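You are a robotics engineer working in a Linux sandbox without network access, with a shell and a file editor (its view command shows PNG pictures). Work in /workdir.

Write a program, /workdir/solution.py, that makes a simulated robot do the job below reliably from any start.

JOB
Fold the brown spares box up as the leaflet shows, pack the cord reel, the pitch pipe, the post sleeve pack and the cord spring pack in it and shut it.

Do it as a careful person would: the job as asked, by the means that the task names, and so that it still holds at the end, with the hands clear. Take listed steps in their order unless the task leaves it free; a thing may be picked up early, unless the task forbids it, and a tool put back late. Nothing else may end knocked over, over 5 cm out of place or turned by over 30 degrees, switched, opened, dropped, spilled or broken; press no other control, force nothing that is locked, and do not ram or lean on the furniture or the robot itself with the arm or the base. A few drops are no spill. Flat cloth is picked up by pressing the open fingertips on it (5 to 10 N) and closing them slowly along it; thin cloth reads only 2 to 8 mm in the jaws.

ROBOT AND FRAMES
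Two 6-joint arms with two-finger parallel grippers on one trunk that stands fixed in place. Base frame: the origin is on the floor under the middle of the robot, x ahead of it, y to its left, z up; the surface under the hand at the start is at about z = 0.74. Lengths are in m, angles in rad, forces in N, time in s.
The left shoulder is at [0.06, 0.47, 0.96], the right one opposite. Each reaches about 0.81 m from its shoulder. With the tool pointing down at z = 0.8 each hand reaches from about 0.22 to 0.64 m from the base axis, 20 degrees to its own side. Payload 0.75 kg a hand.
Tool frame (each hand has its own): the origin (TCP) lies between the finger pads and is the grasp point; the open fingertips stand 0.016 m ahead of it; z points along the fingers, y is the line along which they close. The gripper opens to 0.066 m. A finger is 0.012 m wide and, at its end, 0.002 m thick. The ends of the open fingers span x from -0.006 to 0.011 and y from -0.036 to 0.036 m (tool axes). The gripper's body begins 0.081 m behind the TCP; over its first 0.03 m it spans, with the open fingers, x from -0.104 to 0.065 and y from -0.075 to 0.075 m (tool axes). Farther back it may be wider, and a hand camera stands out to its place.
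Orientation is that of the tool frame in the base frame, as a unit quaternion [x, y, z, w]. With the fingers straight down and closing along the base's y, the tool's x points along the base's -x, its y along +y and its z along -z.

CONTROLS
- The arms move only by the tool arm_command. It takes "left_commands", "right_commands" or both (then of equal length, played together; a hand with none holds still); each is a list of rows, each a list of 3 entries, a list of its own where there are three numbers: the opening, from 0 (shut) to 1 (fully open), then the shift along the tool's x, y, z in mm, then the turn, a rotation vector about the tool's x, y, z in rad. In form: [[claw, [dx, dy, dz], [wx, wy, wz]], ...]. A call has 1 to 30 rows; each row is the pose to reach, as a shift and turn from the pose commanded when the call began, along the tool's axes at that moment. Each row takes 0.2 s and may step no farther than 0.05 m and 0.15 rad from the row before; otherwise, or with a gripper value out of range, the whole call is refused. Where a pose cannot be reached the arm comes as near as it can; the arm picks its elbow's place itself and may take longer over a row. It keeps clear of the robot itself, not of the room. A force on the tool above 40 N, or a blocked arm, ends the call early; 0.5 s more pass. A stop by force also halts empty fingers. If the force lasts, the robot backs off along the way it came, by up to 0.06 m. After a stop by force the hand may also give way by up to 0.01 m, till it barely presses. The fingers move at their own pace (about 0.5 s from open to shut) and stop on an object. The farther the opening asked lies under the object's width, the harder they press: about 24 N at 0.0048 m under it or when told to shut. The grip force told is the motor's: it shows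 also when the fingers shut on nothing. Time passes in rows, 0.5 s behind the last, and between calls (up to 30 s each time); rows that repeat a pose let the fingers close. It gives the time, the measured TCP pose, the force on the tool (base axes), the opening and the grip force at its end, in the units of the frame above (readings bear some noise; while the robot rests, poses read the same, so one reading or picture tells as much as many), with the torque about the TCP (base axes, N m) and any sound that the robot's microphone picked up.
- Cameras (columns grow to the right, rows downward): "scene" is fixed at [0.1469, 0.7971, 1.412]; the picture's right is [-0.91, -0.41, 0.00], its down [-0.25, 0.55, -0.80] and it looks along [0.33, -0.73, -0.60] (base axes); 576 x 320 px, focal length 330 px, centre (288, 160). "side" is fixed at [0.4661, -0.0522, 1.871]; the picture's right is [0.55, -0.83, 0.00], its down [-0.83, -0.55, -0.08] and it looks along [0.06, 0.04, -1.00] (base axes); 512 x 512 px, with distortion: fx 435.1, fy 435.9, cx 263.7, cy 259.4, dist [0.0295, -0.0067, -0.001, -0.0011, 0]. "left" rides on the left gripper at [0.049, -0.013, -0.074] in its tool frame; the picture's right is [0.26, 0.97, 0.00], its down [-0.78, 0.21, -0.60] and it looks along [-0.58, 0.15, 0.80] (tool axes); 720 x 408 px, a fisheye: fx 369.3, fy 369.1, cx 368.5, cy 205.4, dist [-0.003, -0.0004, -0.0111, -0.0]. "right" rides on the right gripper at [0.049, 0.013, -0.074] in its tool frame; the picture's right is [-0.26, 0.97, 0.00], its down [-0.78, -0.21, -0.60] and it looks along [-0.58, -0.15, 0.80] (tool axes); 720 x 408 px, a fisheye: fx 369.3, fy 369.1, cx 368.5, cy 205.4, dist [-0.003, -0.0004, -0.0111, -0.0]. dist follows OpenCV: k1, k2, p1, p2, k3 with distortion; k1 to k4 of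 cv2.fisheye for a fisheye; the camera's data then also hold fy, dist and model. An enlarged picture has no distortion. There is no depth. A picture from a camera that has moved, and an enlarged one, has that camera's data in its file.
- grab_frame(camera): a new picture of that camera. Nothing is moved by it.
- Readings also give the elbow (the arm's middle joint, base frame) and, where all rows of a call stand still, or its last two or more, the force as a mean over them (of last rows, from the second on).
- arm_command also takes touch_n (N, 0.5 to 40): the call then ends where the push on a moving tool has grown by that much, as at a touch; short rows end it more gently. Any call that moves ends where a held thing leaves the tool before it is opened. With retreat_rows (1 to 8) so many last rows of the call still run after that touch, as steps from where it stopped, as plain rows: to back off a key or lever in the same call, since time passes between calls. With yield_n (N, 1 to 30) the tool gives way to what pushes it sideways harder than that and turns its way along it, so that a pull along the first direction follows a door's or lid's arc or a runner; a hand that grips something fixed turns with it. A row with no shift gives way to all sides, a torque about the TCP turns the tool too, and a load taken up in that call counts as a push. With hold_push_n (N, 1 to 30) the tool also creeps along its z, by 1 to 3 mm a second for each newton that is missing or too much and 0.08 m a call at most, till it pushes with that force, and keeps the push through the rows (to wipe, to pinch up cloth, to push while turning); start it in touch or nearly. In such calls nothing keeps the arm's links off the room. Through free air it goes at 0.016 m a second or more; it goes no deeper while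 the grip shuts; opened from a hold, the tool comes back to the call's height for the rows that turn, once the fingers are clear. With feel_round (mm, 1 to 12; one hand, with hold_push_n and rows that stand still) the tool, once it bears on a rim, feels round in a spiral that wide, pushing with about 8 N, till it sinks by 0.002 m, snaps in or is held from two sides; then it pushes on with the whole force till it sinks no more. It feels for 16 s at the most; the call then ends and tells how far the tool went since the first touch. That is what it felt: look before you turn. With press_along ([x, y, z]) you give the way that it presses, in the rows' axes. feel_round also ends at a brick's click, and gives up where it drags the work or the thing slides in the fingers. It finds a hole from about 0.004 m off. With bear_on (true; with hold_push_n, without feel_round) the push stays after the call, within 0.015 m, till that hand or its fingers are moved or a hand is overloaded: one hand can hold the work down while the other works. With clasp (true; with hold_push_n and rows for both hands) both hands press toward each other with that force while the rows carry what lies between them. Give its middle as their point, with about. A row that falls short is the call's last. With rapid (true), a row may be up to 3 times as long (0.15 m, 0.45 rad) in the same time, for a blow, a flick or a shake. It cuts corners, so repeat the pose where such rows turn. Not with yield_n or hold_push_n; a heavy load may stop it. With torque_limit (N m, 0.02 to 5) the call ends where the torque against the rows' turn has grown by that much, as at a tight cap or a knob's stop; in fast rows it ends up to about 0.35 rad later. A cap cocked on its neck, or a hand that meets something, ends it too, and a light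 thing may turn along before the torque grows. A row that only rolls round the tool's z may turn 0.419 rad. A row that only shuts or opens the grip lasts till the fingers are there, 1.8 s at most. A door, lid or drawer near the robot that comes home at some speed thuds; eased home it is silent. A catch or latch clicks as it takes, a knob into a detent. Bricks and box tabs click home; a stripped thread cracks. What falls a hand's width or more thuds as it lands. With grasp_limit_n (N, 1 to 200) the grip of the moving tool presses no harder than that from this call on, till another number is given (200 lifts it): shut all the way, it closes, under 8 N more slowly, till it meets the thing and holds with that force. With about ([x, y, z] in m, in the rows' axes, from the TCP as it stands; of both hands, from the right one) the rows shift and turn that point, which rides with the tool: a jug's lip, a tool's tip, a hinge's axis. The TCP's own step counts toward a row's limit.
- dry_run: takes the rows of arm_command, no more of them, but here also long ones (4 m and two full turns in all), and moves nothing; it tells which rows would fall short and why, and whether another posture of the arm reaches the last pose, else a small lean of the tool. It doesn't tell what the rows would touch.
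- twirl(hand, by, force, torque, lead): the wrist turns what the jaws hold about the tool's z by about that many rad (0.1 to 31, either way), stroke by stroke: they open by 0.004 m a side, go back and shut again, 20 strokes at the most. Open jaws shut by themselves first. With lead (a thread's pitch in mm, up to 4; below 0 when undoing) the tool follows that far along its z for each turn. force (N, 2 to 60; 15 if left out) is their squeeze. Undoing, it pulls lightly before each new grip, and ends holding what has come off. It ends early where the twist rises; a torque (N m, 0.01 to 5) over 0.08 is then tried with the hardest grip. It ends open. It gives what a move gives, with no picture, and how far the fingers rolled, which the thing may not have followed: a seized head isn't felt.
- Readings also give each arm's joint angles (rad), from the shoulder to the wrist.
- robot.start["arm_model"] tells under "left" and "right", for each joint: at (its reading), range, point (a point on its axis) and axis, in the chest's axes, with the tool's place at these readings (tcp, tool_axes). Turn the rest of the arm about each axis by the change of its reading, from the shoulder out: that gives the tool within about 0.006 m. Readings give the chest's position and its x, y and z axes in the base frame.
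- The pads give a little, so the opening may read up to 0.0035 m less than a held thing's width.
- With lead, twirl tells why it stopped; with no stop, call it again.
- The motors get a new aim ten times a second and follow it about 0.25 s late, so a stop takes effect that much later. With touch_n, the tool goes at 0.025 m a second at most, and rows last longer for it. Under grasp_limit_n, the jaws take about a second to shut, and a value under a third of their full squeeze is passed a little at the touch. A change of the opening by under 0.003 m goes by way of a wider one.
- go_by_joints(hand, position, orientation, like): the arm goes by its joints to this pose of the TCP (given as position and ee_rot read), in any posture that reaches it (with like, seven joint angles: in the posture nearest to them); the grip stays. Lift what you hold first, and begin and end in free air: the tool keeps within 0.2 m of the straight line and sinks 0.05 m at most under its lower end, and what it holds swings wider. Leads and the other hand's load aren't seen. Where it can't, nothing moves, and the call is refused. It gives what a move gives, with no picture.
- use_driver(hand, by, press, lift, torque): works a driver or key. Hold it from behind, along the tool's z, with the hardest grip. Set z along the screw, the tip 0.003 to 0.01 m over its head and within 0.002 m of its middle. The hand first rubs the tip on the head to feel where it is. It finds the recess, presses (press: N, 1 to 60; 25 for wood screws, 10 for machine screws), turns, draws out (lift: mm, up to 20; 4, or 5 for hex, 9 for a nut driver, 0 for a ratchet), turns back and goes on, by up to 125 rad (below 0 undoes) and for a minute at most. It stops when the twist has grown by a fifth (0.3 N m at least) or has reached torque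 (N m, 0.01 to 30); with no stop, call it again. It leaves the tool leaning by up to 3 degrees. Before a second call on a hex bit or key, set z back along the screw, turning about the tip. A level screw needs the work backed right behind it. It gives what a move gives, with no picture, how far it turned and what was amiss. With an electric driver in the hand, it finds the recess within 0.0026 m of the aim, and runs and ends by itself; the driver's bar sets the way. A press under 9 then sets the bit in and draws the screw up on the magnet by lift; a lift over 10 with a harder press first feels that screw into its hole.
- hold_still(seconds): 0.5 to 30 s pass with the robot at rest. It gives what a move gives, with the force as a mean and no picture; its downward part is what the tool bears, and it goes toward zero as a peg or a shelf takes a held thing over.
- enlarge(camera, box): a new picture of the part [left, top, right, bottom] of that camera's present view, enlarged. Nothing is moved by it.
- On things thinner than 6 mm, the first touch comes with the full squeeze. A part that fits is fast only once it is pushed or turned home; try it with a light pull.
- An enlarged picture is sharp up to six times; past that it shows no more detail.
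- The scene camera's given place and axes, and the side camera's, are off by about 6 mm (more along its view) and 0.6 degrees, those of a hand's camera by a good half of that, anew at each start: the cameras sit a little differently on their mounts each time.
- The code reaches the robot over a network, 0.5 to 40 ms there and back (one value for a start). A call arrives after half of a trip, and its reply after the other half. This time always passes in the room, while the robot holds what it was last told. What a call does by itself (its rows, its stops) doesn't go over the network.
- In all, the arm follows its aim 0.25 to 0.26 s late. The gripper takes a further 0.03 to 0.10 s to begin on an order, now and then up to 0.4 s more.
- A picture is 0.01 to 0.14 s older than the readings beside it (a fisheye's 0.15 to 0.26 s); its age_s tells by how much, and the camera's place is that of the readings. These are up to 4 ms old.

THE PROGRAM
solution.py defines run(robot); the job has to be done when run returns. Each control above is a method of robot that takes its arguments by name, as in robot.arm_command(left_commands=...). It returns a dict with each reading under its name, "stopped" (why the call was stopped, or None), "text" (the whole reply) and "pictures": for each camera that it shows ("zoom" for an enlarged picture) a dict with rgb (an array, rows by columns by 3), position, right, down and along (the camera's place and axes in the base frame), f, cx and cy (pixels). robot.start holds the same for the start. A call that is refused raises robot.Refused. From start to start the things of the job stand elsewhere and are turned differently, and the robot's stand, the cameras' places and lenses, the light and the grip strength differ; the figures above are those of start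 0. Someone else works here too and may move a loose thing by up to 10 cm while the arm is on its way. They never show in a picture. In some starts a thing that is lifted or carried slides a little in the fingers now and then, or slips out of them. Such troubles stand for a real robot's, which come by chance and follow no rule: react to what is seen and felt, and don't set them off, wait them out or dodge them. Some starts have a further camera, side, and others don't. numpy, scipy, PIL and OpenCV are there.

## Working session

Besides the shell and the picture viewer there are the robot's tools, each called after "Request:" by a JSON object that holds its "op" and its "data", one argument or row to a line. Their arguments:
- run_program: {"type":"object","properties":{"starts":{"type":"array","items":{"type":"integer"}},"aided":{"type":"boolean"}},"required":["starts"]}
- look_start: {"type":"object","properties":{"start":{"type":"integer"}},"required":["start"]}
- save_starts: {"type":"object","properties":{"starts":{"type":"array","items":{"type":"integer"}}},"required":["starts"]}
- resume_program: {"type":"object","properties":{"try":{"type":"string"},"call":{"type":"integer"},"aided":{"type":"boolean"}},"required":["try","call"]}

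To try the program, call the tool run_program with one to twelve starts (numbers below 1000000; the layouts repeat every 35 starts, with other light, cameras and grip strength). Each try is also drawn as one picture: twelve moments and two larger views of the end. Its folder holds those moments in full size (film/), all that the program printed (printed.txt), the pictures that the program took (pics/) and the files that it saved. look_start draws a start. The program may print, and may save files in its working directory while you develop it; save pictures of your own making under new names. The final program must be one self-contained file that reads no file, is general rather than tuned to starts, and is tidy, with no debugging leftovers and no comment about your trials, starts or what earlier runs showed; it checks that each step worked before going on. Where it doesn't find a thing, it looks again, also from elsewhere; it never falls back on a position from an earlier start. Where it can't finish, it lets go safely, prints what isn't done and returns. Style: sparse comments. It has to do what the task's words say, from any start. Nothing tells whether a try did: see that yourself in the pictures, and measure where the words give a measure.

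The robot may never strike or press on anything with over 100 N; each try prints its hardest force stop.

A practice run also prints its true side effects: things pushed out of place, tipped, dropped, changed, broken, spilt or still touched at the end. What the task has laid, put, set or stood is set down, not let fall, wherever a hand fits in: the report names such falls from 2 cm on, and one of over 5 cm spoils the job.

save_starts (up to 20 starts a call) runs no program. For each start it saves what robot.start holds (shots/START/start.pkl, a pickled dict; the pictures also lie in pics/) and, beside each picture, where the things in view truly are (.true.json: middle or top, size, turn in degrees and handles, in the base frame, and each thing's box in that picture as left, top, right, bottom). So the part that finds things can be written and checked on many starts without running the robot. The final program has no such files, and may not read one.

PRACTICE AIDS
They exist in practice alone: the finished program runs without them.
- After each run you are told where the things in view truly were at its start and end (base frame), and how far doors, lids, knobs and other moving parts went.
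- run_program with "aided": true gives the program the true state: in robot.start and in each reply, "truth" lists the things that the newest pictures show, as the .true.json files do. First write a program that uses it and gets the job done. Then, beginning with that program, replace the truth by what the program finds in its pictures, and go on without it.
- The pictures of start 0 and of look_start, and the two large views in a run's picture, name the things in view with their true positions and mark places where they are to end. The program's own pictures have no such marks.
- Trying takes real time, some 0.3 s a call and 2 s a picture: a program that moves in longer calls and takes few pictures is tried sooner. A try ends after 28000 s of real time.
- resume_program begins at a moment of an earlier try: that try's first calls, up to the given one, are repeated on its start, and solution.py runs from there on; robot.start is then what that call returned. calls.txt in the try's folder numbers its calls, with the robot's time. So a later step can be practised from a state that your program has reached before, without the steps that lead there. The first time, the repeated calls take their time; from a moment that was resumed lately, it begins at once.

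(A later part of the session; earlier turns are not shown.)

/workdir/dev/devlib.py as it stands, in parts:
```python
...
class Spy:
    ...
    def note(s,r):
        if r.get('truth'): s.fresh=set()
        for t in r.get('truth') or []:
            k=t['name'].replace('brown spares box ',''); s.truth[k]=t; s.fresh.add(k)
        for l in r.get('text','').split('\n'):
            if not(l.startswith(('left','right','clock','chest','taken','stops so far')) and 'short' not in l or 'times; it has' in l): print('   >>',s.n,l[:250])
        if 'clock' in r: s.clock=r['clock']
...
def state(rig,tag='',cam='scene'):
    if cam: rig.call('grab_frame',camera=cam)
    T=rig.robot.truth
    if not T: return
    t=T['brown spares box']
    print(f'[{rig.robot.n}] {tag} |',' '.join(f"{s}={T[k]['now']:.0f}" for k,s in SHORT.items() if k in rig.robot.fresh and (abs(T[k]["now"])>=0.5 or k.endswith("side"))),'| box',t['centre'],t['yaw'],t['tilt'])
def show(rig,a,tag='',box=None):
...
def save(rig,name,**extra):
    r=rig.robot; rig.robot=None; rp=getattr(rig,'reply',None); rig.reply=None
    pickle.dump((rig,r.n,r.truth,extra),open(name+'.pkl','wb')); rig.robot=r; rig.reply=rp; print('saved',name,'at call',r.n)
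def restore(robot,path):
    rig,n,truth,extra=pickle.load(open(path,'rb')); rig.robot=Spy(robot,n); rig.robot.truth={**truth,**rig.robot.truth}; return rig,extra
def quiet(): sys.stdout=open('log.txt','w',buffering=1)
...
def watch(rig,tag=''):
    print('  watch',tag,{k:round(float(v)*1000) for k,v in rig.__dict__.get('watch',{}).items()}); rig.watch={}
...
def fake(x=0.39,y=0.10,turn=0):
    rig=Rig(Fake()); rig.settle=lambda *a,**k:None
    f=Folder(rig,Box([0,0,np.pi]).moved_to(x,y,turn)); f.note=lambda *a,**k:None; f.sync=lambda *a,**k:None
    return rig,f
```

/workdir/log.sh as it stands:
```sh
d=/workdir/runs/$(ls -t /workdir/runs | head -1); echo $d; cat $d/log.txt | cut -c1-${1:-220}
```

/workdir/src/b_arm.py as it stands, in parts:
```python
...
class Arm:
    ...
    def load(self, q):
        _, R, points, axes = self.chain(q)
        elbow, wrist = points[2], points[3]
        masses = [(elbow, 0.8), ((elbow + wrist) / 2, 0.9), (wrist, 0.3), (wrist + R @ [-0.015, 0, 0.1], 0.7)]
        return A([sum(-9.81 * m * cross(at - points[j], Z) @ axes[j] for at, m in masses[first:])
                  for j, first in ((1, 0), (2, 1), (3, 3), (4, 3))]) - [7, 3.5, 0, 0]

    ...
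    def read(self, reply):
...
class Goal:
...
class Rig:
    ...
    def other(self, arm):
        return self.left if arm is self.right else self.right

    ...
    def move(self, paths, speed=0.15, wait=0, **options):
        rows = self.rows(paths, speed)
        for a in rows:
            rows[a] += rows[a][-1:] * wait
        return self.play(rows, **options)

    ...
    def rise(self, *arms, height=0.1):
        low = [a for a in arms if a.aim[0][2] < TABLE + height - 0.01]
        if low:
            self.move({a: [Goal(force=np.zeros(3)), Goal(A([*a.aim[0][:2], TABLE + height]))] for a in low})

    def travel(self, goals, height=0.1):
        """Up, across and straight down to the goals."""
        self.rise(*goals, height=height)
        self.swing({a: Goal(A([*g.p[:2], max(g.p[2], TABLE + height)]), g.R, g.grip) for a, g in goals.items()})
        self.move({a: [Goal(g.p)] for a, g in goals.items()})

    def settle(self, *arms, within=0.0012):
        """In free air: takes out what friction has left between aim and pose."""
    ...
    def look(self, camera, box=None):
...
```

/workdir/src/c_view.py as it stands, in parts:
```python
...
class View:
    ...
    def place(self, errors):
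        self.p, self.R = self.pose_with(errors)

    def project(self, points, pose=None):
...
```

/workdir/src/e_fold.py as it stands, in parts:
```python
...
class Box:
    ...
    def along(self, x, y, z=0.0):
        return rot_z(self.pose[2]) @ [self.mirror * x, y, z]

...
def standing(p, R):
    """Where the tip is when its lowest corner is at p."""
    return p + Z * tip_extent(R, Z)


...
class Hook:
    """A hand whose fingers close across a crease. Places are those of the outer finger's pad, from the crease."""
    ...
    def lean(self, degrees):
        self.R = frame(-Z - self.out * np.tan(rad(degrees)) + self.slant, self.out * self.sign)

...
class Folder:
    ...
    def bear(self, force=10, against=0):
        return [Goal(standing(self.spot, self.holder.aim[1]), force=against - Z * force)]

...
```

```bash
cd /workdir; for r in 010 011 012 013; do echo == $r; cat runs/${r}_start5/solution.py | cut -c1-200; cut -c1-170 runs/${r}_start5/log.txt | head -24; done
```

```text
== 010
import sys; sys.path.insert(0,'/workdir/dev')
from devlib import *
def run(robot):
    quiet(); rig,ex_=restore(robot,'/workdir/runs/009_start5/cal.pkl'); box=ex_['box']; L,R=rig.arms
    W=lambda x,y,z:placed(box,A([x,y,z])*MM); B=rot_z(box[2]); yaw=np.degrees(box[2])
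    RR=leaning(yaw-90,45,90)
    rig.move({L:[Goal(W(0,150,60),leaning(-55,30)),Goal(W(0,150,12))],R:[Goal(W(0,352,60),RR),Goal(W(0,352,10))]})
    rig.settle(L,R); show(rig,L,'',box); show(rig,R,'',box)
    rig.move({L:[Goal(W(0,150,5),force=-Z*6)],R:[Goal(W(0,352,1))]},speed=0.03); show(rig,L,'',box); show(rig,R,'',box)
    rig.go(R,W(0,342,1.5),force=B@[0,-4,0],speed=0.02); show(rig,R,'',box); state(rig,'at edge','right')
    for a in (5,10,15,20,30,45,60,75,90):
        c,s=np.cos(rad(a)),np.sin(rad(a))
        rig.go(R,W(0,300.5+41*c,1.5+41*s),force=B@[0,-4*c,-4*s],speed=0.02); show(rig,R,a,box); state(rig,a,'right')
    rig.go(R,W(0,310,70),force=0*Z); state(rig,'released','right')
   left p [  1.1 148.7   8.5] err [ 1.1 -1.3 -3.5] deg [ 0.4  0.3 -0.1] F [ 1. -1. -5.] w 0.0
   right p [  0.4 353.2   8.1] err [ 0.4  1.2 -1.9] deg [-0.2  0.3 -0.3] F [ 2.  1. -3.] w 0.0
   left p [ -0.2 149.6   7.8] err [-0.2 -0.4  2.8] deg [ 0.   0.1 -0. ] F [ 4. -6.  9.] w 0.0
   right p [  0.1 352.2   2. ] err [0.1 0.2 1. ] deg [ 0.2 -0.2 -0. ] F [7. 1. 4.] w 0.0
   right p [  0.7 342.1   1.5] err [ 0.7  0.1 -0. ] deg [0.2 0.2 0. ] F [10.  6.  4.] w 0.0
[28] at edge |  | box [0.418, 0.12, 0.741] -172.0 0
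  5 right p [  0.9 342.1   2.4] err [ 0.9  0.8 -2.7] deg [-0.2  0.6 -0.3] F [-4.  6. -5.] w 0.0
[30] 5 | FL=0 | box [0.418, 0.12, 0.741] -172.0 0
  10 right p [  0.7 342.1   5.6] err [ 0.7  1.2 -3.1] deg [-0.   0.3 -0. ] F [-9.  5. -7.] w 0.0
[32] 10 | LID=1 FL=1 | box [0.418, 0.12, 0.741] -172.0 0
  15 right p [  0.6 342.1   8.4] err [ 0.6  2.  -3.7] deg [-0.   0.2 -0.1] F [-8.  5. -7.] w 0.0
[34] 15 | LID=2 FL=1 | box [0.418, 0.12, 0.741] -172.0 0
  20 right p [  0.6 341.8  11.8] err [ 0.6  2.8 -3.7] deg [-0.   0.1 -0. ] F [-8.  6. -7.] w 0.0
[36] 20 | LID=3 FL=2 | box [0.418, 0.12, 0.741] -172.0 0
  30 right p [  0.9 341.7  16.9] err [ 0.9  5.6 -5.1] deg [-0.4  0.2 -0. ] F [-10.   6.  -6.] w 0.0
[38] 30 | LID=4 FL=3 | box [0.418, 0.12, 0.741] -172.0 0
  45 right p [  0.5 340.4  24. ] err [ 0.5 10.9 -6.4] deg [-0.8  0.3 -0.2] F [-8.  9. -4.] w 0.0
[40] 45 | LID=6 FL=5 | box [0.418, 0.12, 0.741] -172.0 0
  60 right p [ -0.2 339.1  28.7] err [-0.2 18.1 -8.3] deg [-1.1  0.3 -0.6] F [-2. 13. -3.] w 0.0
[42] 60 | LID=6 FL=10 | box [0.418, 0.12, 0.741] -171.0 0
  75 right p [  2.7 315.9  33.5] err [ 2.7  4.8 -7.6] deg [-0.9  0.3  0. ] F [ 2. -1. -4.] w 0.0
[44] 75 | FL=16 | box [0.419, 0.121, 0.742] -171.0 0
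  90 right p [  3.5 303.9  35.9] err [ 3.5  3.4 -6.6] deg [-0.8  0.7  0. ] F [ 2.  1. -2.] w 0.0
[46] 90 | FL=16 | box [0.419, 0.121, 0.742] -171.0 0
== 011
import sys; sys.path.insert(0,'/workdir/dev')
from devlib import *
def run(robot):
    quiet(); rig,ex_=restore(robot,'/workdir/runs/009_start5/cal.pkl'); box=ex_['box']; L,R=rig.arms
    W=lambda x,y,z:placed(box,A([x,y,z])*MM); B=rot_z(box[2]); yaw=np.degrees(box[2])
    RR=leaning(yaw-90,45,90)
    rig.move({L:[Goal(W(0,240,60),leaning(-65,40)),Goal(W(0,240,12))],R:[Goal(W(0,352,60),RR),Goal(W(0,352,10))]})
    rig.settle(L,R); show(rig,L,'',box); show(rig,R,'',box)
    rig.move({L:[Goal(W(0,240,5),force=-Z*6)],R:[Goal(W(0,352,1))]},speed=0.03); show(rig,L,'',box); show(rig,R,'',box)
    rig.go(R,W(0,342,1.5),force=B@[0,-4,0],speed=0.02); show(rig,R,'',box); state(rig,'at edge','right')
    def arc(a,r,f=0,dz=0):
        c,s=np.cos(rad(a)),np.sin(rad(a))
        return Goal(W(0,300.5+r*c+1.5*s,1.5+r*s+dz),force=B@[0,-f*c,-f*s])
    for a in (15,30,45):
        rig.move({R:[arc(a,41,4)]},speed=0.02); show(rig,R,a,box); state(rig,a,'right')
    rig.go(R,W(0,355,25),force=0*Z); state(rig,'released','right')
    for top in (45,70,90,110):
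        rig.move({R:[Goal(W(0,355,4)),Goal(W(0,332,3))]},speed=0.05);show(rig,R,'under',box)
        rig.move({R:[arc(a,30) for a in range(10,top+1,10)]},speed=0.04); show(rig,R,top,box); show(rig,L,'',box); state(rig,top,'right')
        rig.go(R,W(0,355,25),force=0*Z); state(rig,'released','right')
    rig.call('hold_still',seconds=10); state(rig,'later','right')
    save(rig,'a',box=box)
   left p [  0.3 239.4   9.9] err [ 0.3 -0.6 -2.1] deg [-0.  -0.1  0. ] F [-7. 14. -4.] w 0.0
   right p [  1.  352.6   7.4] err [ 1.   0.6 -2.6] deg [-0.   0.1 -0.2] F [-7.  1. -5.] w 0.0
   left p [ -0.4 239.4   9.2] err [-0.4 -0.6  4.2] deg [-0.1 -0.2  0.2] F [ 5. -6. 12.] w 0.0
   right p [  1.4 351.8   1.1] err [ 1.4 -0.2  0.1] deg [-0.1  0.3 -0.3] F [10.  2.  6.] w 0.0
   right p [  1.1 341.7   1.2] err [ 1.1 -0.3 -0.3] deg [0.1 0.3 0.1] F [9. 5. 3.] w 0.0
[28] at edge |  | box [0.419, 0.12, 0.741] -172.0 0
  15 right p [  3.4 337.8   8.8] err [ 3.4 -2.7 -3.3] deg [0.  0.5 0.4] F [-9. -1. -6.] w 0.0
[30] 15 |  | box [0.419, 0.12, 0.742] -172.0 0
  30 right p [  4.  333.1  17.6] err [ 4.  -3.7 -4.4] deg [0.3 0.6 0.3] F [-8. -1. -6.] w 0.0
[32] 30 |  | box [0.419, 0.12, 0.742] -172.0 0
  45 right p [  5.5 327.6  24.7] err [ 5.5 -3.  -5.8] deg [-0.1  0.7  0.4] F [-8.  0. -5.] w 0.0
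[34] 45 |  | box [0.419, 0.12, 0.742] -172.0 0
[36] released |  | box [0.419, 0.12, 0.742] -172.0 0
  under right p [  0.1 341.    2.5] err [ 0.1  9.  -0.5] deg [-0.3  0.4 -0.4] F [11. 10.  8.] w 0.0
  45 right p [ -0.5 339.1  12.7] err [-0.5 14.7 -8.1] deg [-0.5  0.1 -0.7] F [-9.  8. -7.] w 0.0
   left p [ -1.8 238.7   9.4] err [-1.8 -1.3  4.4] deg [-0.2 -0.3  0.3] F [ 4. -7. 16.] w 0.0
[39] 45 | FL=14 | box [0.419, 0.121, 0.741] -171.0 0
[41] released |  | box [0.419, 0.121, 0.742] -171.0 0
  under right p [  0.6 340.7   1.9] err [ 0.6  8.7 -1.1] deg [-0.3  0.1 -0.4] F [11. 11.  9.] w 0.0
  70 right p [ -3.4 330.6  26.7] err [-3.4 18.4 -3. ] deg [-1.   0.1 -1.4] F [ 6. 14.  1.] w 0.0
   left p [ -5.1 236.9   9.1] err [-5.1 -3.1  4.1] deg [-0.1 -0.4  0.5] F [ 3. -8. 15.] w 0.0
[44] 70 | FL=36 | box [0.42, 0.123, 0.742] -171.0 0
[46] released | FL=12 | box [0.42, 0.123, 0.742] -171.0 0
  under right p [  1.2 336.6   2.2] err [ 1.2  4.6 -0.8] deg [-0.2 -0.  -0.3] F [10.  5.  6.] w 0.0
== 012
import sys; sys.path.insert(0,'/workdir/dev')
from devlib import *
def run(robot):
    quiet(); rig,ex_=restore(robot,'/workdir/runs/011_start5/a.pkl'); box=ex_['box']; L,R=rig.arms
    state(rig,'','right'); box=true_pose(rig); print(box)
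    W=lambda x,y,z:placed(box,A([x,y,z])*MM); B=rot_z(box[2]); yaw=np.degrees(box[2])
    rig.move({L:[Goal(W(0,240,30),force=0*Z),Goal(W(0,200,30)),Goal(W(0,200,12)),Goal(W(0,200,5),force=-Z*8)]},speed=0.08)
    def arc(a,r,f=0,dz=0):
        c,s=np.cos(rad(a)),np.sin(rad(a))
        return Goal(W(0,300.5+r*c+3*s,1.5+r*s-3*c),force=B@[0,-f*s,f*c])
    def rel(t):
        rig.move({R:[Goal(R.aim[0]+B@[0,0.01,0.03],force=0*Z),Goal(W(0,355,55))]},speed=0.08); state(rig,t,'right')
    rig.move({R:[Goal(W(0,355,10))]+[arc(a,32,3) for a in range(30,91,10)]},speed=0.06); show(rig,R,90,box); state(rig,90,'right')
    rig.call('hold_still',seconds=30); state(rig,'held','right'); rel('rel after 30 s')
    for top in (120,150,175):
        rig.move({R:[Goal(W(0,355,15))]+[arc(a,32,3) for a in list(range(40,top,10))+[top]]},speed=0.06); show(rig,R,top,box); show(rig,L,'',box); state(rig,top,'right')
        if top==175:
            rig.go(R,force=-Z*12); show(rig,R,top,box);state(rig,top,'right'); zoom(rig,W(0,270,0),0.3,'scene')
        rel('rel')
    rig.call('hold_still',seconds=30); state(rig,'later','right')
    save(rig,'a',box=box)
[59]  | FL=40 | box [0.42, 0.123, 0.742] -170.0 0
[ 0.42    0.123  -2.9743]
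  90 right p [  1.  305.5  31.4] err [ 1.   2.  -2.1] deg [ 0.3  0.2 -0.3] F [1. 4. 0.] w 0.0
[62] 90 | FL=77 | box [0.419, 0.124, 0.741] -170.0 0
[64] held | FL=85 | box [0.419, 0.124, 0.741] -170.0 0
[66] rel after 30 s | FL=49 | box [0.419, 0.124, 0.742] -170.0 0
  120 right p [  1.1 289.   30.6] err [ 1.1  1.9 -0.1] deg [-0.  -0.  -0.2] F [9. 5. 5.] w 0.0
   left p [ -1.2 198.6   9. ] err [-1.2 -1.4  4. ] deg [-0.2 -0.3  0.4] F [ 3. -4. 16.] w 0.0
[68] 120 | FL=107 | box [0.419, 0.124, 0.742] -170.0 0
[70] rel | FL=53 | box [0.419, 0.124, 0.742] -170.0 0
  150 right p [  1.  274.8  20.9] err [1.  0.5 0.8] deg [ 0.2  0.1 -0.1] F [8. 3. 7.] w 0.0
   left p [ -1.3 198.6   9. ] err [-1.3 -1.4  4. ] deg [-0.1 -0.3  0.5] F [ 2. -4. 16.] w 0.0
[72] 150 | FL=141 | box [0.419, 0.124, 0.742] -170.0 0
[74] rel | FL=70 | box [0.419, 0.124, 0.742] -170.0 0
  175 right p [  0.8 268.2   7.3] err [ 0.8 -0.7  0. ] deg [-0.2  0.3  0.1] F [6. 1. 8.] w 0.0
   left p [ -1.3 198.7   9.1] err [-1.3 -1.3  4.1] deg [-0.1 -0.3  0.5] F [ 2. -3. 15.] w 0.0
[76] 175 | FL=172 | box [0.419, 0.124, 0.742] -170.0 0
  175 right p [  0.7 268.1   6.9] err [ 0.7 -0.8 -0.4] deg [-0.2 -0.1  0.3] F [ 2.  1. 19.] w 0.0
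[78] 175 | FL=172 | box [0.419, 0.124, 0.742] -170.0 0
[81] rel | FL=91 | box [0.419, 0.124, 0.742] -170.0 0
[83] later | FL=91 | box [0.42, 0.124, 0.741] -170.0 0
saved a at call 83
== 013
import sys; sys.path.insert(0,'/workdir/dev')
from devlib import *
def run(robot):
    quiet(); rig,ex_=restore(robot,'/workdir/runs/012_start5/a.pkl'); box=ex_['box']; L,R=rig.arms
    W=lambda x,y,z:placed(box,A([x,y,z])*MM); B=rot_z(box[2]); yaw=np.degrees(box[2])
    def arc(a,r,f=0,d=3):
        c,s=np.cos(rad(a)),np.sin(rad(a))
        return Goal(W(0,300.5+r*c+d*s,1.5+r*s-d*c),force=B@[0,-f*s,f*c])
    def rel(t):
        rig.move({R:[Goal(R.aim[0]+B@[0,0.01,0.03],force=0*Z),Goal(W(0,355,55))]},speed=0.08); state(rig,t,'right')
    for hold in (5,10,30,60):
        rig.move({R:[Goal(W(0,345,30))]+[arc(a,32,3) for a in list(range(80,175,10))+[175]]},speed=0.08)
        for k in range(hold//30): rig.call('hold_still',seconds=30)
        if hold<30: rig.call('hold_still',seconds=hold)
        state(rig,'held','right'); rel('rel after %d'%hold)
    rig.move({L:[Goal(W(0,200,30),force=0*Z),Goal(W(0,160,30)),Goal(W(0,160,12)),Goal(W(0,160,5),force=-Z*8)]},speed=0.08)
    rig.move({R:[Goal(W(0,330,70),leaning(yaw-90,0,90)),Goal(W(0,265,70)),Goal(W(0,270,28))]},speed=0.1)
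    for low in (70,45,5):
        rig.move({R:[arc(a,32,-2,-4) for a in list(range(110,low,-10))+[low]]},speed=0.08); state(rig,'back to %d'%low,'right')
        rig.move({R:[arc(a,32,0,-4) for a in list(range(low,130,15))]},speed=0.08); state(rig,'rel','right')
    rig.call('hold_still',seconds=30); state(rig,'later','right')
[86] held | FL=172 | box [0.42, 0.124, 0.741] -170.0 0
[88] rel after 5 | FL=102 | box [0.42, 0.124, 0.742] -170.0 0
[91] held | FL=172 | box [0.42, 0.124, 0.741] -170.0 0
[93] rel after 10 | FL=104 | box [0.42, 0.124, 0.742] -170.0 0
[96] held | FL=172 | box [0.42, 0.124, 0.741] -170.0 0
[98] rel after 30 | FL=104 | box [0.42, 0.124, 0.742] -170.0 0
[102] held | FL=172 | box [0.42, 0.124, 0.742] -170.0 0
[104] rel after 60 | FL=104 | box [0.42, 0.124, 0.742] -170.0 0
[108] back to 70 | FL=52 | box [0.418, 0.127, 0.742] -170.0 0
[110] rel | FL=82 | box [0.418, 0.127, 0.742] -170.0 0
[112] back to 45 | FL=33 | box [0.418, 0.127, 0.742] -170.0 0
[114] rel | FL=65 | box [0.418, 0.127, 0.741] -170.0 0
[116] back to 5 | FL=6 | box [0.418, 0.127, 0.742] -170.0 0
[118] rel | FL=38 | box [0.418, 0.127, 0.741] -170.0 0
[120] later | FL=38 | box [0.418, 0.127, 0.742] -170.0 0
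```

```bash
cd /workdir; cat > solution.py <<'E'
import sys; sys.path.insert(0,'/workdir/dev')
from devlib import *
def prise(f,arm,hinge,out,length,slant,down,squeeze,rolls,start=-3):
    rig,box=f.rig,f.box
    hook=Hook(arm,box.at(*hinge),box.along(*out),box.along(*slant),-8,length)
    def inner(inward,roll,opening,force=None,grip=None,up=0):
        hook.lean(-roll)
        pad=standing(hook.crease+(-hook.out*inward+Z*(3+up))*MM,hook.R)
        return Goal(pad+hook.R[:,1]*hook.sign*opening*MM/2,hook.R,(opening if grip is None else grip)/66,force)
    d=10; w=length+d
    rig.travel({arm:inner(d,start,min(66,w+8),up=12)}); rig.settle(arm)
    rig.move({arm:[inner(d,start,min(66,w+8)),Goal(force=-Z*4)]},speed=0.05,wait=1); f.note('down',arm,None)
    rig.move({arm:[inner(d,start,w,grip=w-8)]},speed=0.05,wait=5,grasp_limit_n=5); f.note('shut',arm,None)
    rig.move({arm:[Goal(force=-Z*down)]},speed=0.05,wait=1); f.note('down',arm,None)
    rig.move({arm:[Goal(grip=(arm.width/MM-7)/66)]},wait=4,grasp_limit_n=squeeze); f.note('squeeze',arm,None)
    w0=arm.width
    for r,hold in rolls:
        g=inner(d,r,w); g.grip=None
        rig.move({arm:[g]},speed=0.05,wait=hold*5); f.note(r,arm)
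        if arm.width<w0-0.004: break
    rig.move({arm:[Goal(grip=1)]},wait=2,grasp_limit_n=200); f.note('open',arm)
    rig.rise(arm); f.sync()
def run(robot):
    quiet(); rig,ex_=restore(robot,'/workdir/runs/021_start5/a.pkl')
    f=Folder(rig,Box(ex_['box']))
    prise(f,f.front,(96.5,0),(1,0),50.8,(0,0.4),18,12,((3,0),(7,1),(11,1),(15,1),(20,1),(25,1)))
    prise(f,f.front,(-96.5,0),(-1,0),50.8,(0,0),18,15,((3,0),(7,1),(11,1),(15,1),(20,1),(25,1)))
E
```

```text
(no output)
```

Request:
{"op": "resume_program", "data": {
  "try": "021_start5",
  "call": 76,
  "aided": true
}}

```text
start 5: the program ran to its end; ended at 122 s after 39 calls; force stops 1, the hardest at 44 N; side effects: none; picture: runs/024_start5/film.png
truly, at the start (base frame, m): brown spares box middle [0.419, 0.119, 0.741], turned -172.0 degrees; cord reel middle [0.348, 0.378, 0.751], turned 176.0 degrees; brown spares box inside top [0.419, 0.117, 0.743], turned -172.0 degrees; pitch pipe middle [0.539, 0.362, 0.749], turned -23.0 degrees; post sleeve pack middle [0.317, -0.304, 0.75], turned -81.0 degrees; cord spring pack middle [0.388, -0.306, 0.749], turned -107.0 degrees; brown spares box right lid wing middle [0.34, -0.117, 0.741], turned to 0.0 degrees (shut 90.0, open 0.0); brown spares box right back ear middle [0.314, -0.009, 0.741], turned to 0.0 degrees (shut 90.0, open 0.0); brown spares box lid middle [0.45, -0.098, 0.741], turned to 0.0 degrees (shut 90.0, open 0.0); brown spares box back wall middle [0.435, 0.008, 0.741], turned to -0.0 degrees (shut 90.0, open 0.0); brown spares box front wall middle [0.403, 0.23, 0.741], turned to -0.0 degrees (shut 90.0, open 0.0); brown spares box wall top middle [0.398, 0.259, 0.741], turned to -0.0 degrees (shut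 90.0, open 0.0); brown spares box right front ear middle [0.282, 0.213, 0.741], turned to -0.0 degrees (shut 90.0, open 0.0); brown spares box inner wall middle [0.394, 0.287, 0.741], turned to -0.0 degrees (shut 90.0, open 0.0); brown spares box lid flap middle [0.465, -0.199, 0.741], turned to 0.0 degrees (shut 90.0, open 0.0); brown spares box right side middle [0.298, 0.102, 0.741], turned to 0.0 degrees (shut 90.0, open 0.0)
truly, at the end (base frame, m): brown spares box middle [0.4, 0.073, 0.741], turned -175.0 degrees; cord reel middle [0.348, 0.378, 0.751], turned 176.0 degrees; brown spares box inside top [0.4, 0.071, 0.743], turned -175.0 degrees; pitch pipe middle [0.539, 0.362, 0.749], turned -23.0 degrees; post sleeve pack middle [0.317, -0.304, 0.75], turned -81.0 degrees; cord spring pack middle [0.389, -0.31, 0.749], turned -107.0 degrees; brown spares box right side middle [0.278, 0.061, 0.742], turned to 0.2 degrees (shut 90.0, open 0.0); brown spares box lid middle [0.421, -0.146, 0.741], turned to -0.0 degrees (shut 90.0, open 0.0); brown spares box back wall middle [0.411, -0.039, 0.741], turned to -0.0 degrees (shut 90.0, open 0.0); brown spares box right front ear middle [0.268, 0.173, 0.742], turned to 0.0 degrees (shut 90.0, open 0.0); brown spares box right back ear middle [0.289, -0.05, 0.742], turned to 0.2 degrees (shut 90.0, open 0.0); brown spares box right lid wing middle [0.31, -0.16, 0.742], turned to 0.4 degrees (shut 90.0, open 0.0); brown spares box left lid wing middle [0.532, -0.138, 0.742], turned to 0.3 degrees (shut 90.0, open 0.0); brown spares box front wall middle [0.389, 0.184, 0.742], turned to 0.0 degrees (shut 90.0, open 0.0); brown spares box left back ear middle [0.532, -0.027, 0.742], turned to 0.1 degrees (shut 90.0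, open 0.0); brown spares box lid flap middle [0.431, -0.248, 0.742], turned to 0.4 degrees (shut 90.0, open 0.0)
truly, parts that move: brown spares box right lid wing turns from 90 (shut) to 0 (open) degrees: 0 at the start, 0 to 0.4 on the way, 0.4 at the end; brown spares box right back ear turns from 90 (shut) to 0 (open) degrees: 0 at the start, 0 to 0.2 on the way, 0.2 at the end; brown spares box lid turns from 90 (shut) to 0 (open) degrees: 0 at the start, -0.2 to 0 on the way, -0 at the end; brown spares box back wall turns from 90 (shut) to 0 (open) degrees: -0 at the start, -0 to 0.2 on the way, -0 at the end; brown spares box front wall turns from 90 (shut) to 0 (open) degrees: -0 at the start, -0 to 0.2 on the way, 0 at the end; brown spares box wall top turns from 90 (shut) to 0 (open) degrees: -0 at the start, -0 to -0 on the way, 0 at the end; brown spares box right front ear turns from 90 (shut) to 0 (open) degrees: -0 at the start, -0 to -0 on the way, 0 at the end; brown spares box inner wall turns from 90 (shut) to 0 (open) degrees: -0 at the start, -0 to -0 on the way, -0 at the end
```

```bash
cd /workdir; ./log.sh
```

```text
/workdir/runs/024_start5
  down: p [120.1  -0.1   3.8] err [ 0.7 -0.7 -0.1] F [ 6.  4. 10.] w 65.9 [82]  | LS=0 | box [0.409, 0.082, 0.741] -178.0 0
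  shut: p [117.8  -0.7   4.5] err [ 1.  -1.3  0.5] F [ 0. -0.  0.] w 56.3 [83]  | LS=0 | box [0.409, 0.082, 0.741] -178.0 0
  down: p [117.2  -1.7   3.8] err [ 0.4 -2.2 -0.1] F [14. 10. 15.] w 54.0 [84]  | LS=0 | box [0.407, 0.083, 0.741] -178.0 0
  squeeze: p [116.7  -1.9   3.8] err [-0.2 -2.5 -0.1] F [ 4.  3. 15.] w 53.8 [85]  | LS=0 | box [0.406, 0.083, 0.741] -178.0 0
  3: p [115.5  -3.4   6.1] err [-1.4 -2.8 -0.6] F [10.  6. 17.] w 53.1 [87]  | LS=5 | box [0.405, 0.082, 0.741] -177.0 0
  7: p [111.9  -4.6   7.3] err [-4.8 -3.3 -1.4] F [ 2.  0. 19.] w 46.6 [89]  | LS=1 | box [0.405, 0.082, 0.741] -177.0 0
   >> 90 left hand out of reach, approached as far as the arm can: row 1 (row 1: the arm can't take that pose from this posture; short by 0.0 m and 0.07 rad)
  open: p [113.9  -5.3   8.9] err [0. 0. 0.] F [1. 0. 1.] w 65.8 [91]  | LS=1 | box [0.399, 0.081, 0.741] -176.0 0
[93] sync | LS=1 | box [0.394, 0.083, 0.741] -175.0 0
   >> 95 left hand out of reach, approached as far as the arm can: row 3 (row 3: the arm would meet the robot's body; short by 0.013 m and 0.0 rad)
  down: p [-123.1    0.3    2.1] err [-3.6  0.3  0.7] F [-10. -18.  29.] w 65.4 [96]  | RS=0 | box [0.402, 0.074, 0.741] -175.0 0
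  shut: p [-123.     0.4    2. ] err [-6.1  0.4  0.4] F [-13. -19.  31.] w 65.2 [97]  | RS=0 | box [0.402, 0.074, 0.741] -175.0 0
   >> 98 stopped in row 3 (left hand): the force on the tool passed its limit at 44 N (the readings are from after the stop); the commanded pose is now the measured one
  down: p [-123.1    0.1    2.3] err [0. 0. 0.] F [-3. -4.  4.] w 65.2 [98]  | RS=0 | box [0.402, 0.074, 0.741] -175.0 0
  squeeze: p [-125.1    0.4    2.3] err [-2.   0.3  0. ] F [-2.  2.  2.] w 60.8 [99]  | RS=0 | box [0.398, 0.073, 0.741] -174.0 0
  3: p [-117.2    2.1    5.8] err [-0.3  2.1  1.1] F [-4. -8.  3.] w 58.0 [101]  | RS=0 | box [0.399, 0.073, 0.741] -174.0 0
  7: p [-116.7    2.3    7.8] err [-0.1  2.3  0.8] F [-4. -5.  4.] w 58.0 [103]  | RS=0 | box [0.399, 0.073, 0.741] -174.0 0
  11: p [-116.4    2.2    9.7] err [-0.1  2.2  0.5] F [-5. -7.  3.] w 58.0 [105]  | RS=0 | box [0.399, 0.073, 0.741] -174.0 0
  15: p [-115.6    1.8   12. ] err [0.3 1.8 0.6] F [-4. -6.  3.] w 58.0 [107]  | RS=0 | box [0.399, 0.073, 0.741] -174.0 0
  20: p [-114.8    0.9   14.8] err [0.3 0.9 0.7] F [-5. -7.  2.] w 58.1 [109]  | RS=0 | box [0.399, 0.073, 0.741] -175.0 0
  25: p [-113.3    1.1   17.1] err [0.8 1.1 0.4] F [-6. -7.  3.] w 58.0 [111]  | RS=0 | box [0.399, 0.073, 0.741] -174.0 0
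  open: p [-114.8    2.1   18.2] err [-0.7  2.1  1.6] F [-2.  1.  3.] w 65.1 [113]  | RS=0 | box [0.4, 0.072, 0.741] -175.0 0
[115] sync | RS=0 | box [0.4, 0.073, 0.741] -175.0 0
```

```bash
cd /workdir
cat > solution.py <<'E'
import sys; sys.path.insert(0,'/workdir/dev')
from devlib import *
def side_up(f,arm,side,end,slant,holding,push=8):
    box,rig=f.box,f.rig
    hook=Hook(arm,box.at(side*96.5,0),box.along(side,0),box.along(0,-end*slant),6,50)
    out=hook.out
    def at(o,u,y,force=None):
        g=hook.at(o,u,force=force); g.p=g.p+box.along(0,end*y)*MM; return g
    rig.travel({arm:at(56,15,115),**holding}); rig.settle(*rig.arms)
    rig.move({arm:[at(56,0,115),Goal(force=-Z*3)],f.holder:f.bear(0)+f.bear()},speed=0.05,wait=1)
    rig.move({arm:[at(48.8,0,115),Goal(force=-out*push-Z*3)],f.holder:f.bear()+f.bear(10,out*push/2)},speed=0.03,wait=1)
    f.note('pushed',arm)
    for o,u,y in((48.5,14,114),(45,26,111),(36,38,111),(22,47,112),(10,50,112)):
        rig.move({arm:[at(o,u+4,y,-out*push)]},speed=0.03); f.note((o,u),arm)
    rig.move({arm:[at(56,46,112,0*Z)],f.holder:f.bear()},speed=0.08); f.note('released',arm)
    def behind(angle,r,force):
        c,s=np.cos(rad(angle)),np.sin(rad(angle))
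        return at(r*c+1.5*s,r*s+1.5-1.5*c,30,force*(Z*c-out*s))
    rig.move({arm:[at(58,35,30),at(58,6,30)]},speed=0.12)
    rig.move({arm:[at(44,8,30)]+[behind(a,37,4) for a in(45,60)]},speed=0.05); f.note(60,arm)
    rig.move({arm:[behind(a,37,4) for a in(75,90,105)]},speed=0.06); f.note(105,arm)
    rig.move({arm:[behind(a,37,4) for a in(120,135,150,165,175)]},speed=0.08); f.note(175,arm,pic=True)
    rig.move({arm:[behind(a,41,0) for a in(150,125,100,75)]},speed=0.15)
    rig.rise(*rig.arms)
def both(f):
    side_up(f,f.front,1,-1,0.3,f.hold(f.back,(-30,-40),-90,40)); f.sync(); watch(f.rig)
    side_up(f,f.back,-1,1,0.4,f.hold(f.front,(30,40),90,40)); f.sync(); watch(f.rig)
def run(robot):
    quiet(); rig,ex_=restore(robot,'/workdir/runs/021_start5/a.pkl')
    f=Folder(rig,Box(ex_['box'])); both(f); save(rig,'a',box=f.box.pose)
E
cat > /tmp/k.py <<'E'
import sys; sys.path.insert(0,'/workdir/dev'); sys.path.insert(0,'/workdir')
from solution import *
rig,f=fake(0.409,0.082); both(f)
E
python3 /tmp/k.py
```

```text
  watch  {'hands': 1, 'plat': 124, '-foot': -575, 'body z': 34, 'elbow': 83, 'q4': 60}
  watch  {'hands': 2, 'plat': 22, '-foot': -484, 'body z': 34, 'elbow': 111, 'q4': 35}
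```

```bash
cd /workdir; python3 - <<'E'
s=open('solution.py').read()
s=s.replace("def side_up(f,arm,side,end,slant,holding,push=8):","def side_up(f,arm,side,end,slant,push=8):")
s=s.replace("    out=hook.out\n","    out=hook.out; holding=f.hold(rig.other(arm),(-side*50,end*70),end*90,40)\n")
s=s.replace("    rig.move({arm:[at(58,35,30),at(58,6,30)]},speed=0.12)\n","""    up=Goal(f.spot+Z*0.012,force=0*Z); holding=f.hold(f.holder,(-side*55,-end*15),end*90,40)
    rig.move({arm:[Goal(),at(58,35,20),at(58,6,20)],f.holder:[up,holding[f.holder]]+f.bear(0)+f.bear()},speed=0.1)
""").replace("1.5*c,30,","1.5*c,20,").replace("at(44,8,30)","at(44,8,20)")
s=s.replace("1,-1,0.3,f.hold(f.back,(-30,-40),-90,40))","1,-1,0.42)").replace("-1,1,0.4,f.hold(f.front,(30,40),90,40))","-1,1,0.42)")
open('solution.py','w').write(s)
E
python3 /tmp/k.py
```

```text
  watch  {'hands': 41, 'plat': 99, '-foot': -577, 'body z': 34, 'elbow': 87, 'q4': 47}
  watch  {'hands': 41, 'plat': 22, '-foot': -509, 'body z': 34, 'elbow': 112, 'q4': 33}
```

Request:
{"op": "resume_program", "data": {
  "try": "021_start5",
  "call": 76,
  "aided": true
}}

```text
start 5: the program ran to its end; ended at 129 s after 62 calls; force stops 0; side effects: none; picture: runs/025_start5/film.png
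truly, at the start (base frame, m): brown spares box middle [0.419, 0.119, 0.741], turned -172.0 degrees; cord reel middle [0.348, 0.378, 0.751], turned 176.0 degrees; brown spares box inside top [0.419, 0.117, 0.743], turned -172.0 degrees; pitch pipe middle [0.539, 0.362, 0.749], turned -23.0 degrees; post sleeve pack middle [0.317, -0.304, 0.75], turned -81.0 degrees; cord spring pack middle [0.388, -0.306, 0.749], turned -107.0 degrees; brown spares box right lid wing middle [0.34, -0.117, 0.741], turned to 0.0 degrees (shut 90.0, open 0.0); brown spares box right back ear middle [0.314, -0.009, 0.741], turned to 0.0 degrees (shut 90.0, open 0.0); brown spares box lid middle [0.45, -0.098, 0.741], turned to 0.0 degrees (shut 90.0, open 0.0); brown spares box back wall middle [0.435, 0.008, 0.741], turned to -0.0 degrees (shut 90.0, open 0.0); brown spares box front wall middle [0.403, 0.23, 0.741], turned to -0.0 degrees (shut 90.0, open 0.0); brown spares box wall top middle [0.398, 0.259, 0.741], turned to -0.0 degrees (shut 90.0, open 0.0); brown spares box right front ear middle [0.282, 0.213, 0.741], turned to -0.0 degrees (shut 90.0, open 0.0); brown spares box inner wall middle [0.394, 0.287, 0.741], turned to -0.0 degrees (shut 90.0, open 0.0); brown spares box lid flap middle [0.465, -0.199, 0.741], turned to 0.0 degrees (shut 90.0, open 0.0); brown spares box right side middle [0.298, 0.102, 0.741], turned to 0.0 degrees (shut 90.0, open 0.0)
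truly, at the end (base frame, m): brown spares box middle [0.41, 0.086, 0.741], turned -174.0 degrees; cord reel middle [0.348, 0.378, 0.751], turned 176.0 degrees; brown spares box inside top [0.41, 0.085, 0.743], turned -174.0 degrees; pitch pipe middle [0.539, 0.362, 0.749], turned -23.0 degrees; post sleeve pack middle [0.317, -0.304, 0.75], turned -81.0 degrees; cord spring pack middle [0.388, -0.306, 0.749], turned -107.0 degrees; brown spares box right side middle [0.288, 0.073, 0.742], turned to 1.3 degrees (shut 90.0, open 0.0); brown spares box left side middle [0.531, 0.1, 0.742], turned to 0.4 degrees (shut 90.0, open 0.0); brown spares box right back ear middle [0.301, -0.038, 0.743], turned to 1.1 degrees (shut 90.0, open 0.0); brown spares box front wall middle [0.397, 0.198, 0.742], turned to 0.0 degrees (shut 90.0, open 0.0); brown spares box back wall middle [0.422, -0.025, 0.741], turned to -0.0 degrees (shut 90.0, open 0.0); brown spares box left front ear middle [0.518, 0.212, 0.742], turned to 0.0 degrees (shut 90.0, open 0.0); brown spares box wall top middle [0.394, 0.227, 0.742], turned to -0.0 degrees (shut 90.0, open 0.0); brown spares box left back ear middle [0.543, -0.011, 0.742], turned to 0.1 degrees (shut 90.0, open 0.0); brown spares box right front ear middle [0.276, 0.184, 0.742], turned to 0.0 degrees (shut 90.0, open 0.0); brown spares box inner wall middle [0.391, 0.255, 0.742], turned to -0.0 degrees (shut 90.0, open 0.0)
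truly, parts that move: brown spares box right lid wing turns from 90 (shut) to 0 (open) degrees: 0 at the start, 0 to 0.4 on the way, 0.4 at the end; brown spares box right back ear turns from 90 (shut) to 0 (open) degrees: 0 at the start, 0 to 1.1 on the way, 1.1 at the end; brown spares box lid turns from 90 (shut) to 0 (open) degrees: 0 at the start, -0.1 to 0 on the way, -0.1 at the end; brown spares box back wall turns from 90 (shut) to 0 (open) degrees: -0 at the start, -0 to 0.1 on the way, -0 at the end; brown spares box front wall turns from 90 (shut) to 0 (open) degrees: -0 at the start, -0 to 0.1 on the way, 0 at the end; brown spares box wall top turns from 90 (shut) to 0 (open) degrees: -0 at the start, -0 to -0 on the way, -0 at the end; brown spares box right front ear turns from 90 (shut) to 0 (open) degrees: -0 at the start, -0 to -0 on the way, 0 at the end; brown spares box inner wall turns from 90 (shut) to 0 (open) degrees: -0 at the start, -0 to -0 on the way, -0 at the end
```

```bash
cd /workdir; ./log.sh
```

```text
/workdir/runs/025_start5
  pushed: p [ 109.5 -119.4    6.1] err [-2.9 -3.1  0.6] F [10.  1.  0.] w 65.9 [84]  | RS=0 LS=0 | box [0.41, 0.083, 0.741] -177.0 0
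  (48.5, 14): p [  93.5 -112.5   11. ] err [-18.7   2.7 -12.5] F [ 4.  1. -5.] w 65.9 [86]  | RS=0 LS=-0 | box [0.411, 0.085, 0.741] -174.0 0
  (45, 26): p [  93.  -108.4   24.8] err [-15.7   3.8 -10.6] F [ 9.  4. -5.] w 65.9 [88]  | RS=0 LS=-0 | box [0.412, 0.085, 0.741] -174.0 0
  (36, 38): p [  84.3 -108.8   37.6] err [-15.4   3.4  -9.8] F [10.  4. -4.] w 65.9 [90]  | RS=0 LS=-0 | box [0.412, 0.085, 0.741] -174.0 0
  (22, 47): p [  69.8 -110.6   47.2] err [-15.9   2.6  -9.2] F [10.  5. -3.] w 65.9 [92]  | RS=0 LS=-0 | box [0.412, 0.085, 0.741] -174.0 0
  (10, 50): p [  57.7 -110.8   50.8] err [-15.9   2.4  -8.6] F [ 9.  5. -3.] w 65.9 [94]  | RS=0 LS=-0 | box [0.412, 0.085, 0.741] -174.0 0
  released: p [ 120.4 -113.6   52.4] err [ 0.8 -0.3  0.9] F [-9. -3.  1.] w 65.9 [96]  | RS=0 LS=0 | box [0.412, 0.085, 0.741] -174.0 0
  60: p [ 77.2 -18.7  34.3] err [-6.3  2.5 -3.9] F [11.  7. -3.] w 65.9 [99]  | RS=0 LS=0 | box [0.412, 0.084, 0.741] -174.0 0
  105: p [ 46.9 -21.7  34.1] err [-8.6 -0.5 -8.9] F [ 9.  7. -5.] w 65.9 [101]  | RS=0 LS=0 | box [0.412, 0.084, 0.741] -174.0 0
  175: p [ 25.6 -25.5   8.6] err [-1.3 -4.3 -3. ] F [ 1. -2.  8.] w 65.5 [104]  | RS=0 LS=0 | box [0.412, 0.084, 0.741] -174.0 0
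[107] sync | RS=0 LS=0 | box [0.412, 0.085, 0.741] -174.0 0
  watch  {'hands': 21, 'plat': 101, '-foot': -573, 'body z': 34, 'elbow': 87, 'q4': 51}
  pushed: p [-112.4  117.5    5.1] err [ 0.   1.3 -0.3] F [-14.   4.   5.] w 65.9 [115]  | RS=0 LS=0 | box [0.412, 0.084, 0.741] -174.0 0
  (48.5, 14): p [-95.6 117.   28.1] err [16.6  1.8  4.7] F [-1.  2. -5.] w 65.7 [117]  | RS=1 LS=0 RBE=1 | box [0.412, 0.084, 0.741] -174.0 0
  (45, 26): p [-92.1 115.   39.3] err [16.6  2.7  3.8] F [-2.  1. -5.] w 65.7 [119]  | RS=1 LS=0 RBE=1 | box [0.412, 0.084, 0.741] -174.0 0
  (36, 38): p [-83.2 115.8  51.4] err [16.4  3.6  4. ] F [-2.  2. -5.] w 65.7 [121]  | RS=1 LS=0 RBE=1 | box [0.412, 0.084, 0.741] -174.0 0
  (22, 47): p [-69.6 117.   61.2] err [16.1  3.7  4.8] F [-4.  3. -1.] w 65.7 [123]  | RS=1 LS=0 RBE=1 | box [0.412, 0.084, 0.741] -174.0 0
  (10, 50): p [-56.8 117.5  65.2] err [16.8  4.3  5.7] F [-7.  6.  1.] w 65.7 [125]  | RS=1 LS=0 RBE=1 | box [0.412, 0.084, 0.741] -174.0 0
  released: p [-119.1  114.2   50.3] err [ 0.6  1.  -1.1] F [ 7. -8. -3.] w 65.7 [127]  | RS=1 LS=0 RBE=1 | box [0.412, 0.084, 0.741] -174.0 0
  60: p [-73.9  24.1  39.2] err [9.6 2.8 1. ] F [-3.  4. -1.] w 65.7 [130]  | RS=1 LS=0 RBE=1 | box [0.41, 0.086, 0.741] -174.0 0
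  105: p [-47.4  26.2  42.1] err [ 8.2  5.  -1. ] F [-8. 10.  1.] w 65.7 [132]  | RS=1 LS=0 RBE=1 | box [0.41, 0.086, 0.741] -174.0 0
  175: p [-27.3  25.1   7. ] err [-0.4  3.8 -4.7] F [-10.  12.   7.] w 65.9 [135]  | RS=1 LS=0 RBE=1 | box [0.41, 0.086, 0.741] -174.0 0
[138] sync | RS=1 LS=0 RBE=1 | box [0.41, 0.086, 0.741] -174.0 0
  watch  {'hands': 41, 'plat': 32, '-foot': -505, 'body z': 34, 'elbow': 108, 'q4': 38}
saved a at call 138
```

```bash
cd /workdir; sed -i "s/{T\[k\]\['now'\]:.0f}/{T[k]['now']:.1f}/" dev/devlib.py; cat >> dev/devlib.py <<'E'
def closeup(rig,cam,p,px=60):
    v=rig.look(cam) if cam not in rig.__dict__.setdefault('_v',{}) else rig._v[cam]
    rig._v[cam]=v; arm=v.arm
    v.motors,v.load=arm.motors.copy(),arm.load(arm.motors); v.place(None)
    u,w=v.project(A(p)); return rig.look(cam,[int(max(0,u-px)),int(max(0,w-px*0.6)),int(min(720,u+px)),int(min(408,w+px*0.6))])
E
cat > solution.py <<'E'
import sys; sys.path.insert(0,'/workdir/dev')
from devlib import *
def test(f,arm,side,end,slant,push=8):
    box,rig=f.box,f.rig
    hook=Hook(arm,box.at(side*96.5,0),box.along(side,0),box.along(0,-end*slant),6,50)
    out=hook.out; holding=f.hold(rig.other(arm),(-side*50,end*110),end*90,45)
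    def at(o,u,y,force=None):
        g=hook.at(o,u,force=force); g.p=g.p+box.along(0,end*y)*MM; return g
    def pic(tag):
        p,R=arm.pose; closeup(rig,arm.name,p+R[:,1]*hook.sign*0.033); f.note(tag,arm,None)
    rig.travel({arm:at(56,15,115),**holding}); rig.settle(*rig.arms)
    rig.move({arm:[at(56,0,115),Goal(force=-Z*3)],f.holder:f.bear(0)+f.bear()},speed=0.05,wait=1); pic('down')
    rig.move({arm:[at(48.8,0,115),Goal(force=-out*push-Z*3)],f.holder:f.bear()+f.bear(10,out*push/2)},speed=0.03,wait=1)
    pic('pushed')
    for u in (0,3,6,9,12,16,20):
        rig.move({arm:[at(48.8,u,115,-out*push)]},speed=0.03); pic(u)
    rig.rise(*rig.arms)
def run(robot):
    quiet(); rig,ex_=restore(robot,'/workdir/runs/021_start5/a.pkl')
    f=Folder(rig,Box(ex_['box'])); test(f,f.back,-1,1,0.42)
E
```

```text
(no output)
```

Request:
{"op": "resume_program", "data": {
  "try": "021_start5",
  "call": 76,
  "aided": true
}}

```text
start 5: the program ran to its end; ended at 93 s after 25 calls; force stops 0; side effects: none; picture: runs/026_start5/film.png
truly, at the start (base frame, m): brown spares box middle [0.419, 0.119, 0.741], turned -172.0 degrees; cord reel middle [0.348, 0.378, 0.751], turned 176.0 degrees; brown spares box inside top [0.419, 0.117, 0.743], turned -172.0 degrees; pitch pipe middle [0.539, 0.362, 0.749], turned -23.0 degrees; post sleeve pack middle [0.317, -0.304, 0.75], turned -81.0 degrees; cord spring pack middle [0.388, -0.306, 0.749], turned -107.0 degrees; brown spares box right lid wing middle [0.34, -0.117, 0.741], turned to 0.0 degrees (shut 90.0, open 0.0); brown spares box right back ear middle [0.314, -0.009, 0.741], turned to 0.0 degrees (shut 90.0, open 0.0); brown spares box lid middle [0.45, -0.098, 0.741], turned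 to 0.0 degrees (shut 90.0, open 0.0); brown spares box back wall middle [0.435, 0.008, 0.741], turned to -0.0 degrees (shut 90.0, open 0.0); brown spares box front wall middle [0.403, 0.23, 0.741], turned to -0.0 degrees (shut 90.0, open 0.0); brown spares box wall top middle [0.398, 0.259, 0.741], turned to -0.0 degrees (shut 90.0, open 0.0); brown spares box right front ear middle [0.282, 0.213, 0.741], turned to -0.0 degrees (shut 90.0, open 0.0); brown spares box inner wall middle [0.394, 0.287, 0.741], turned to -0.0 degrees (shut 90.0, open 0.0); brown spares box lid flap middle [0.465, -0.199, 0.741], turned to 0.0 degrees (shut 90.0, open 0.0); brown spares box right side middle [0.298, 0.102, 0.741], turned to 0.0 degrees (shut 90.0, open 0.0)
truly, at the end (base frame, m): brown spares box middle [0.41, 0.083, 0.741], turned -178.0 degrees; cord reel middle [0.348, 0.378, 0.751], turned 176.0 degrees; brown spares box inside top [0.41, 0.081, 0.743], turned -178.0 degrees; pitch pipe middle [0.539, 0.362, 0.749], turned -23.0 degrees; post sleeve pack middle [0.317, -0.304, 0.75], turned -81.0 degrees; cord spring pack middle [0.388, -0.306, 0.749], turned -107.0 degrees; brown spares box right back ear middle [0.293, -0.034, 0.743], turned to 1.0 degrees (shut 90.0, open 0.0); brown spares box back wall middle [0.415, -0.029, 0.741], turned to 0.0 degrees (shut 90.0, open 0.0); brown spares box left back ear middle [0.537, -0.024, 0.742], turned to 0.1 degrees (shut 90.0, open 0.0); brown spares box right lid wing middle [0.308, -0.144, 0.742], turned to 0.4 degrees (shut 90.0, open 0.0); brown spares box lid middle [0.42, -0.136, 0.741], turned to -0.0 degrees (shut 90.0, open 0.0); brown spares box left side middle [0.532, 0.088, 0.742], turned to 0.2 degrees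 (shut 90.0, open 0.0); brown spares box right side middle [0.288, 0.078, 0.742], turned to 1.3 degrees (shut 90.0, open 0.0); brown spares box left lid wing middle [0.532, -0.135, 0.742], turned to 0.4 degrees (shut 90.0, open 0.0); brown spares box front wall middle [0.406, 0.195, 0.742], turned to 0.0 degrees (shut 90.0, open 0.0); brown spares box lid flap middle [0.424, -0.239, 0.742], turned to 0.4 degrees (shut 90.0, open 0.0)
truly, parts that move: brown spares box right lid wing turns from 90 (shut) to 0 (open) degrees: 0 at the start, 0 to 0.4 on the way, 0.4 at the end; brown spares box right back ear turns from 90 (shut) to 0 (open) degrees: 0 at the start, 0 to 2.7 on the way, 1 at the end; brown spares box lid turns from 90 (shut) to 0 (open) degrees: 0 at the start, 0 to 0 on the way, -0 at the end; brown spares box back wall turns from 90 (shut) to 0 (open) degrees: -0 at the start, -0 to -0 on the way, 0 at the end; brown spares box front wall turns from 90 (shut) to 0 (open) degrees: -0 at the start, -0 to -0 on the way, 0 at the end; brown spares box wall top turns from 90 (shut) to 0 (open) degrees: -0 at the start, -0 to -0 on the way, -0 at the end; brown spares box right front ear turns from 90 (shut) to 0 (open) degrees: -0 at the start, -0 to -0 on the way, 0 at the end; brown spares box inner wall turns from 90 (shut) to 0 (open) degrees: -0 at the start, -0 to -0 on the way, -0 at the end
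```

```bash
cd /workdir; ./log.sh; ls runs/026_start5/pics | grep png
```

```text
/workdir/runs/026_start5
  down: p [-118.9  116.3    4.7] err [ 0.8  0.1 -0.7] F [-4.  6.  5.] w 65.9 [84]  | RS=0.2 LS=0.2 | box [0.409, 0.082, 0.741] -178.0 0
  pushed: p [-112.5  116.     4.7] err [-0.  -0.2 -0.7] F [-15.   6.   6.] w 65.9 [86]  | RS=0.1 LS=0.2 | box [0.41, 0.082, 0.741] -178.0 0
  0: p [-112.2  115.6    4.9] err [ 0.2 -0.6 -0.5] F [-17.   8.   2.] w 65.9 [88]  | RS=0.1 LS=0.2 | box [0.41, 0.082, 0.741] -178.0 0
  3: p [-111.6  115.1    5.2] err [ 0.9 -1.2 -3.2] F [-13.   0.  -5.] w 65.9 [90]  | RS=0.1 LS=0.2 | box [0.41, 0.083, 0.741] -178.0 0
  6: p [-111.2  114.8    8.7] err [ 1.3 -1.4 -2.7] F [-11.   0.  -5.] w 65.9 [92]  | RS=1.4 LS=0.2 RBE=2.7 | box [0.411, 0.083, 0.741] -178.0 0
  9: p [-98.  117.4  17. ] err [14.5  1.2  2.6] F [-1.  3. -3.] w 65.9 [94]  | RS=1.3 LS=0.2 RBE=1.0 | box [0.411, 0.083, 0.741] -178.0 0
  12: p [-95.9 115.9  22.1] err [16.5 -0.4  4.6] F [-0. -2. -4.] w 65.9 [96]  | RS=1.3 LS=0.2 RBE=1.0 | box [0.411, 0.083, 0.741] -178.0 0
  16: p [-95.4 115.6  26.3] err [17.1 -0.6  4.9] F [ 1. -2. -5.] w 65.9 [98]  | RS=1.3 LS=0.2 RBE=1.0 | box [0.411, 0.083, 0.741] -178.0 0
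  20: p [-94.6 115.5  30.4] err [17.8 -0.7  5. ] F [ 1. -3. -5.] w 65.9 [100]  | RS=1.3 LS=0.2 RBE=1.0 | box [0.411, 0.083, 0.741] -178.0 0
093_side.png
101_right.png
102_zoom.png
104_zoom.png
107_zoom.png
109_zoom.png
111_zoom.png
113_zoom.png
115_zoom.png
117_zoom.png
119_zoom.png
```

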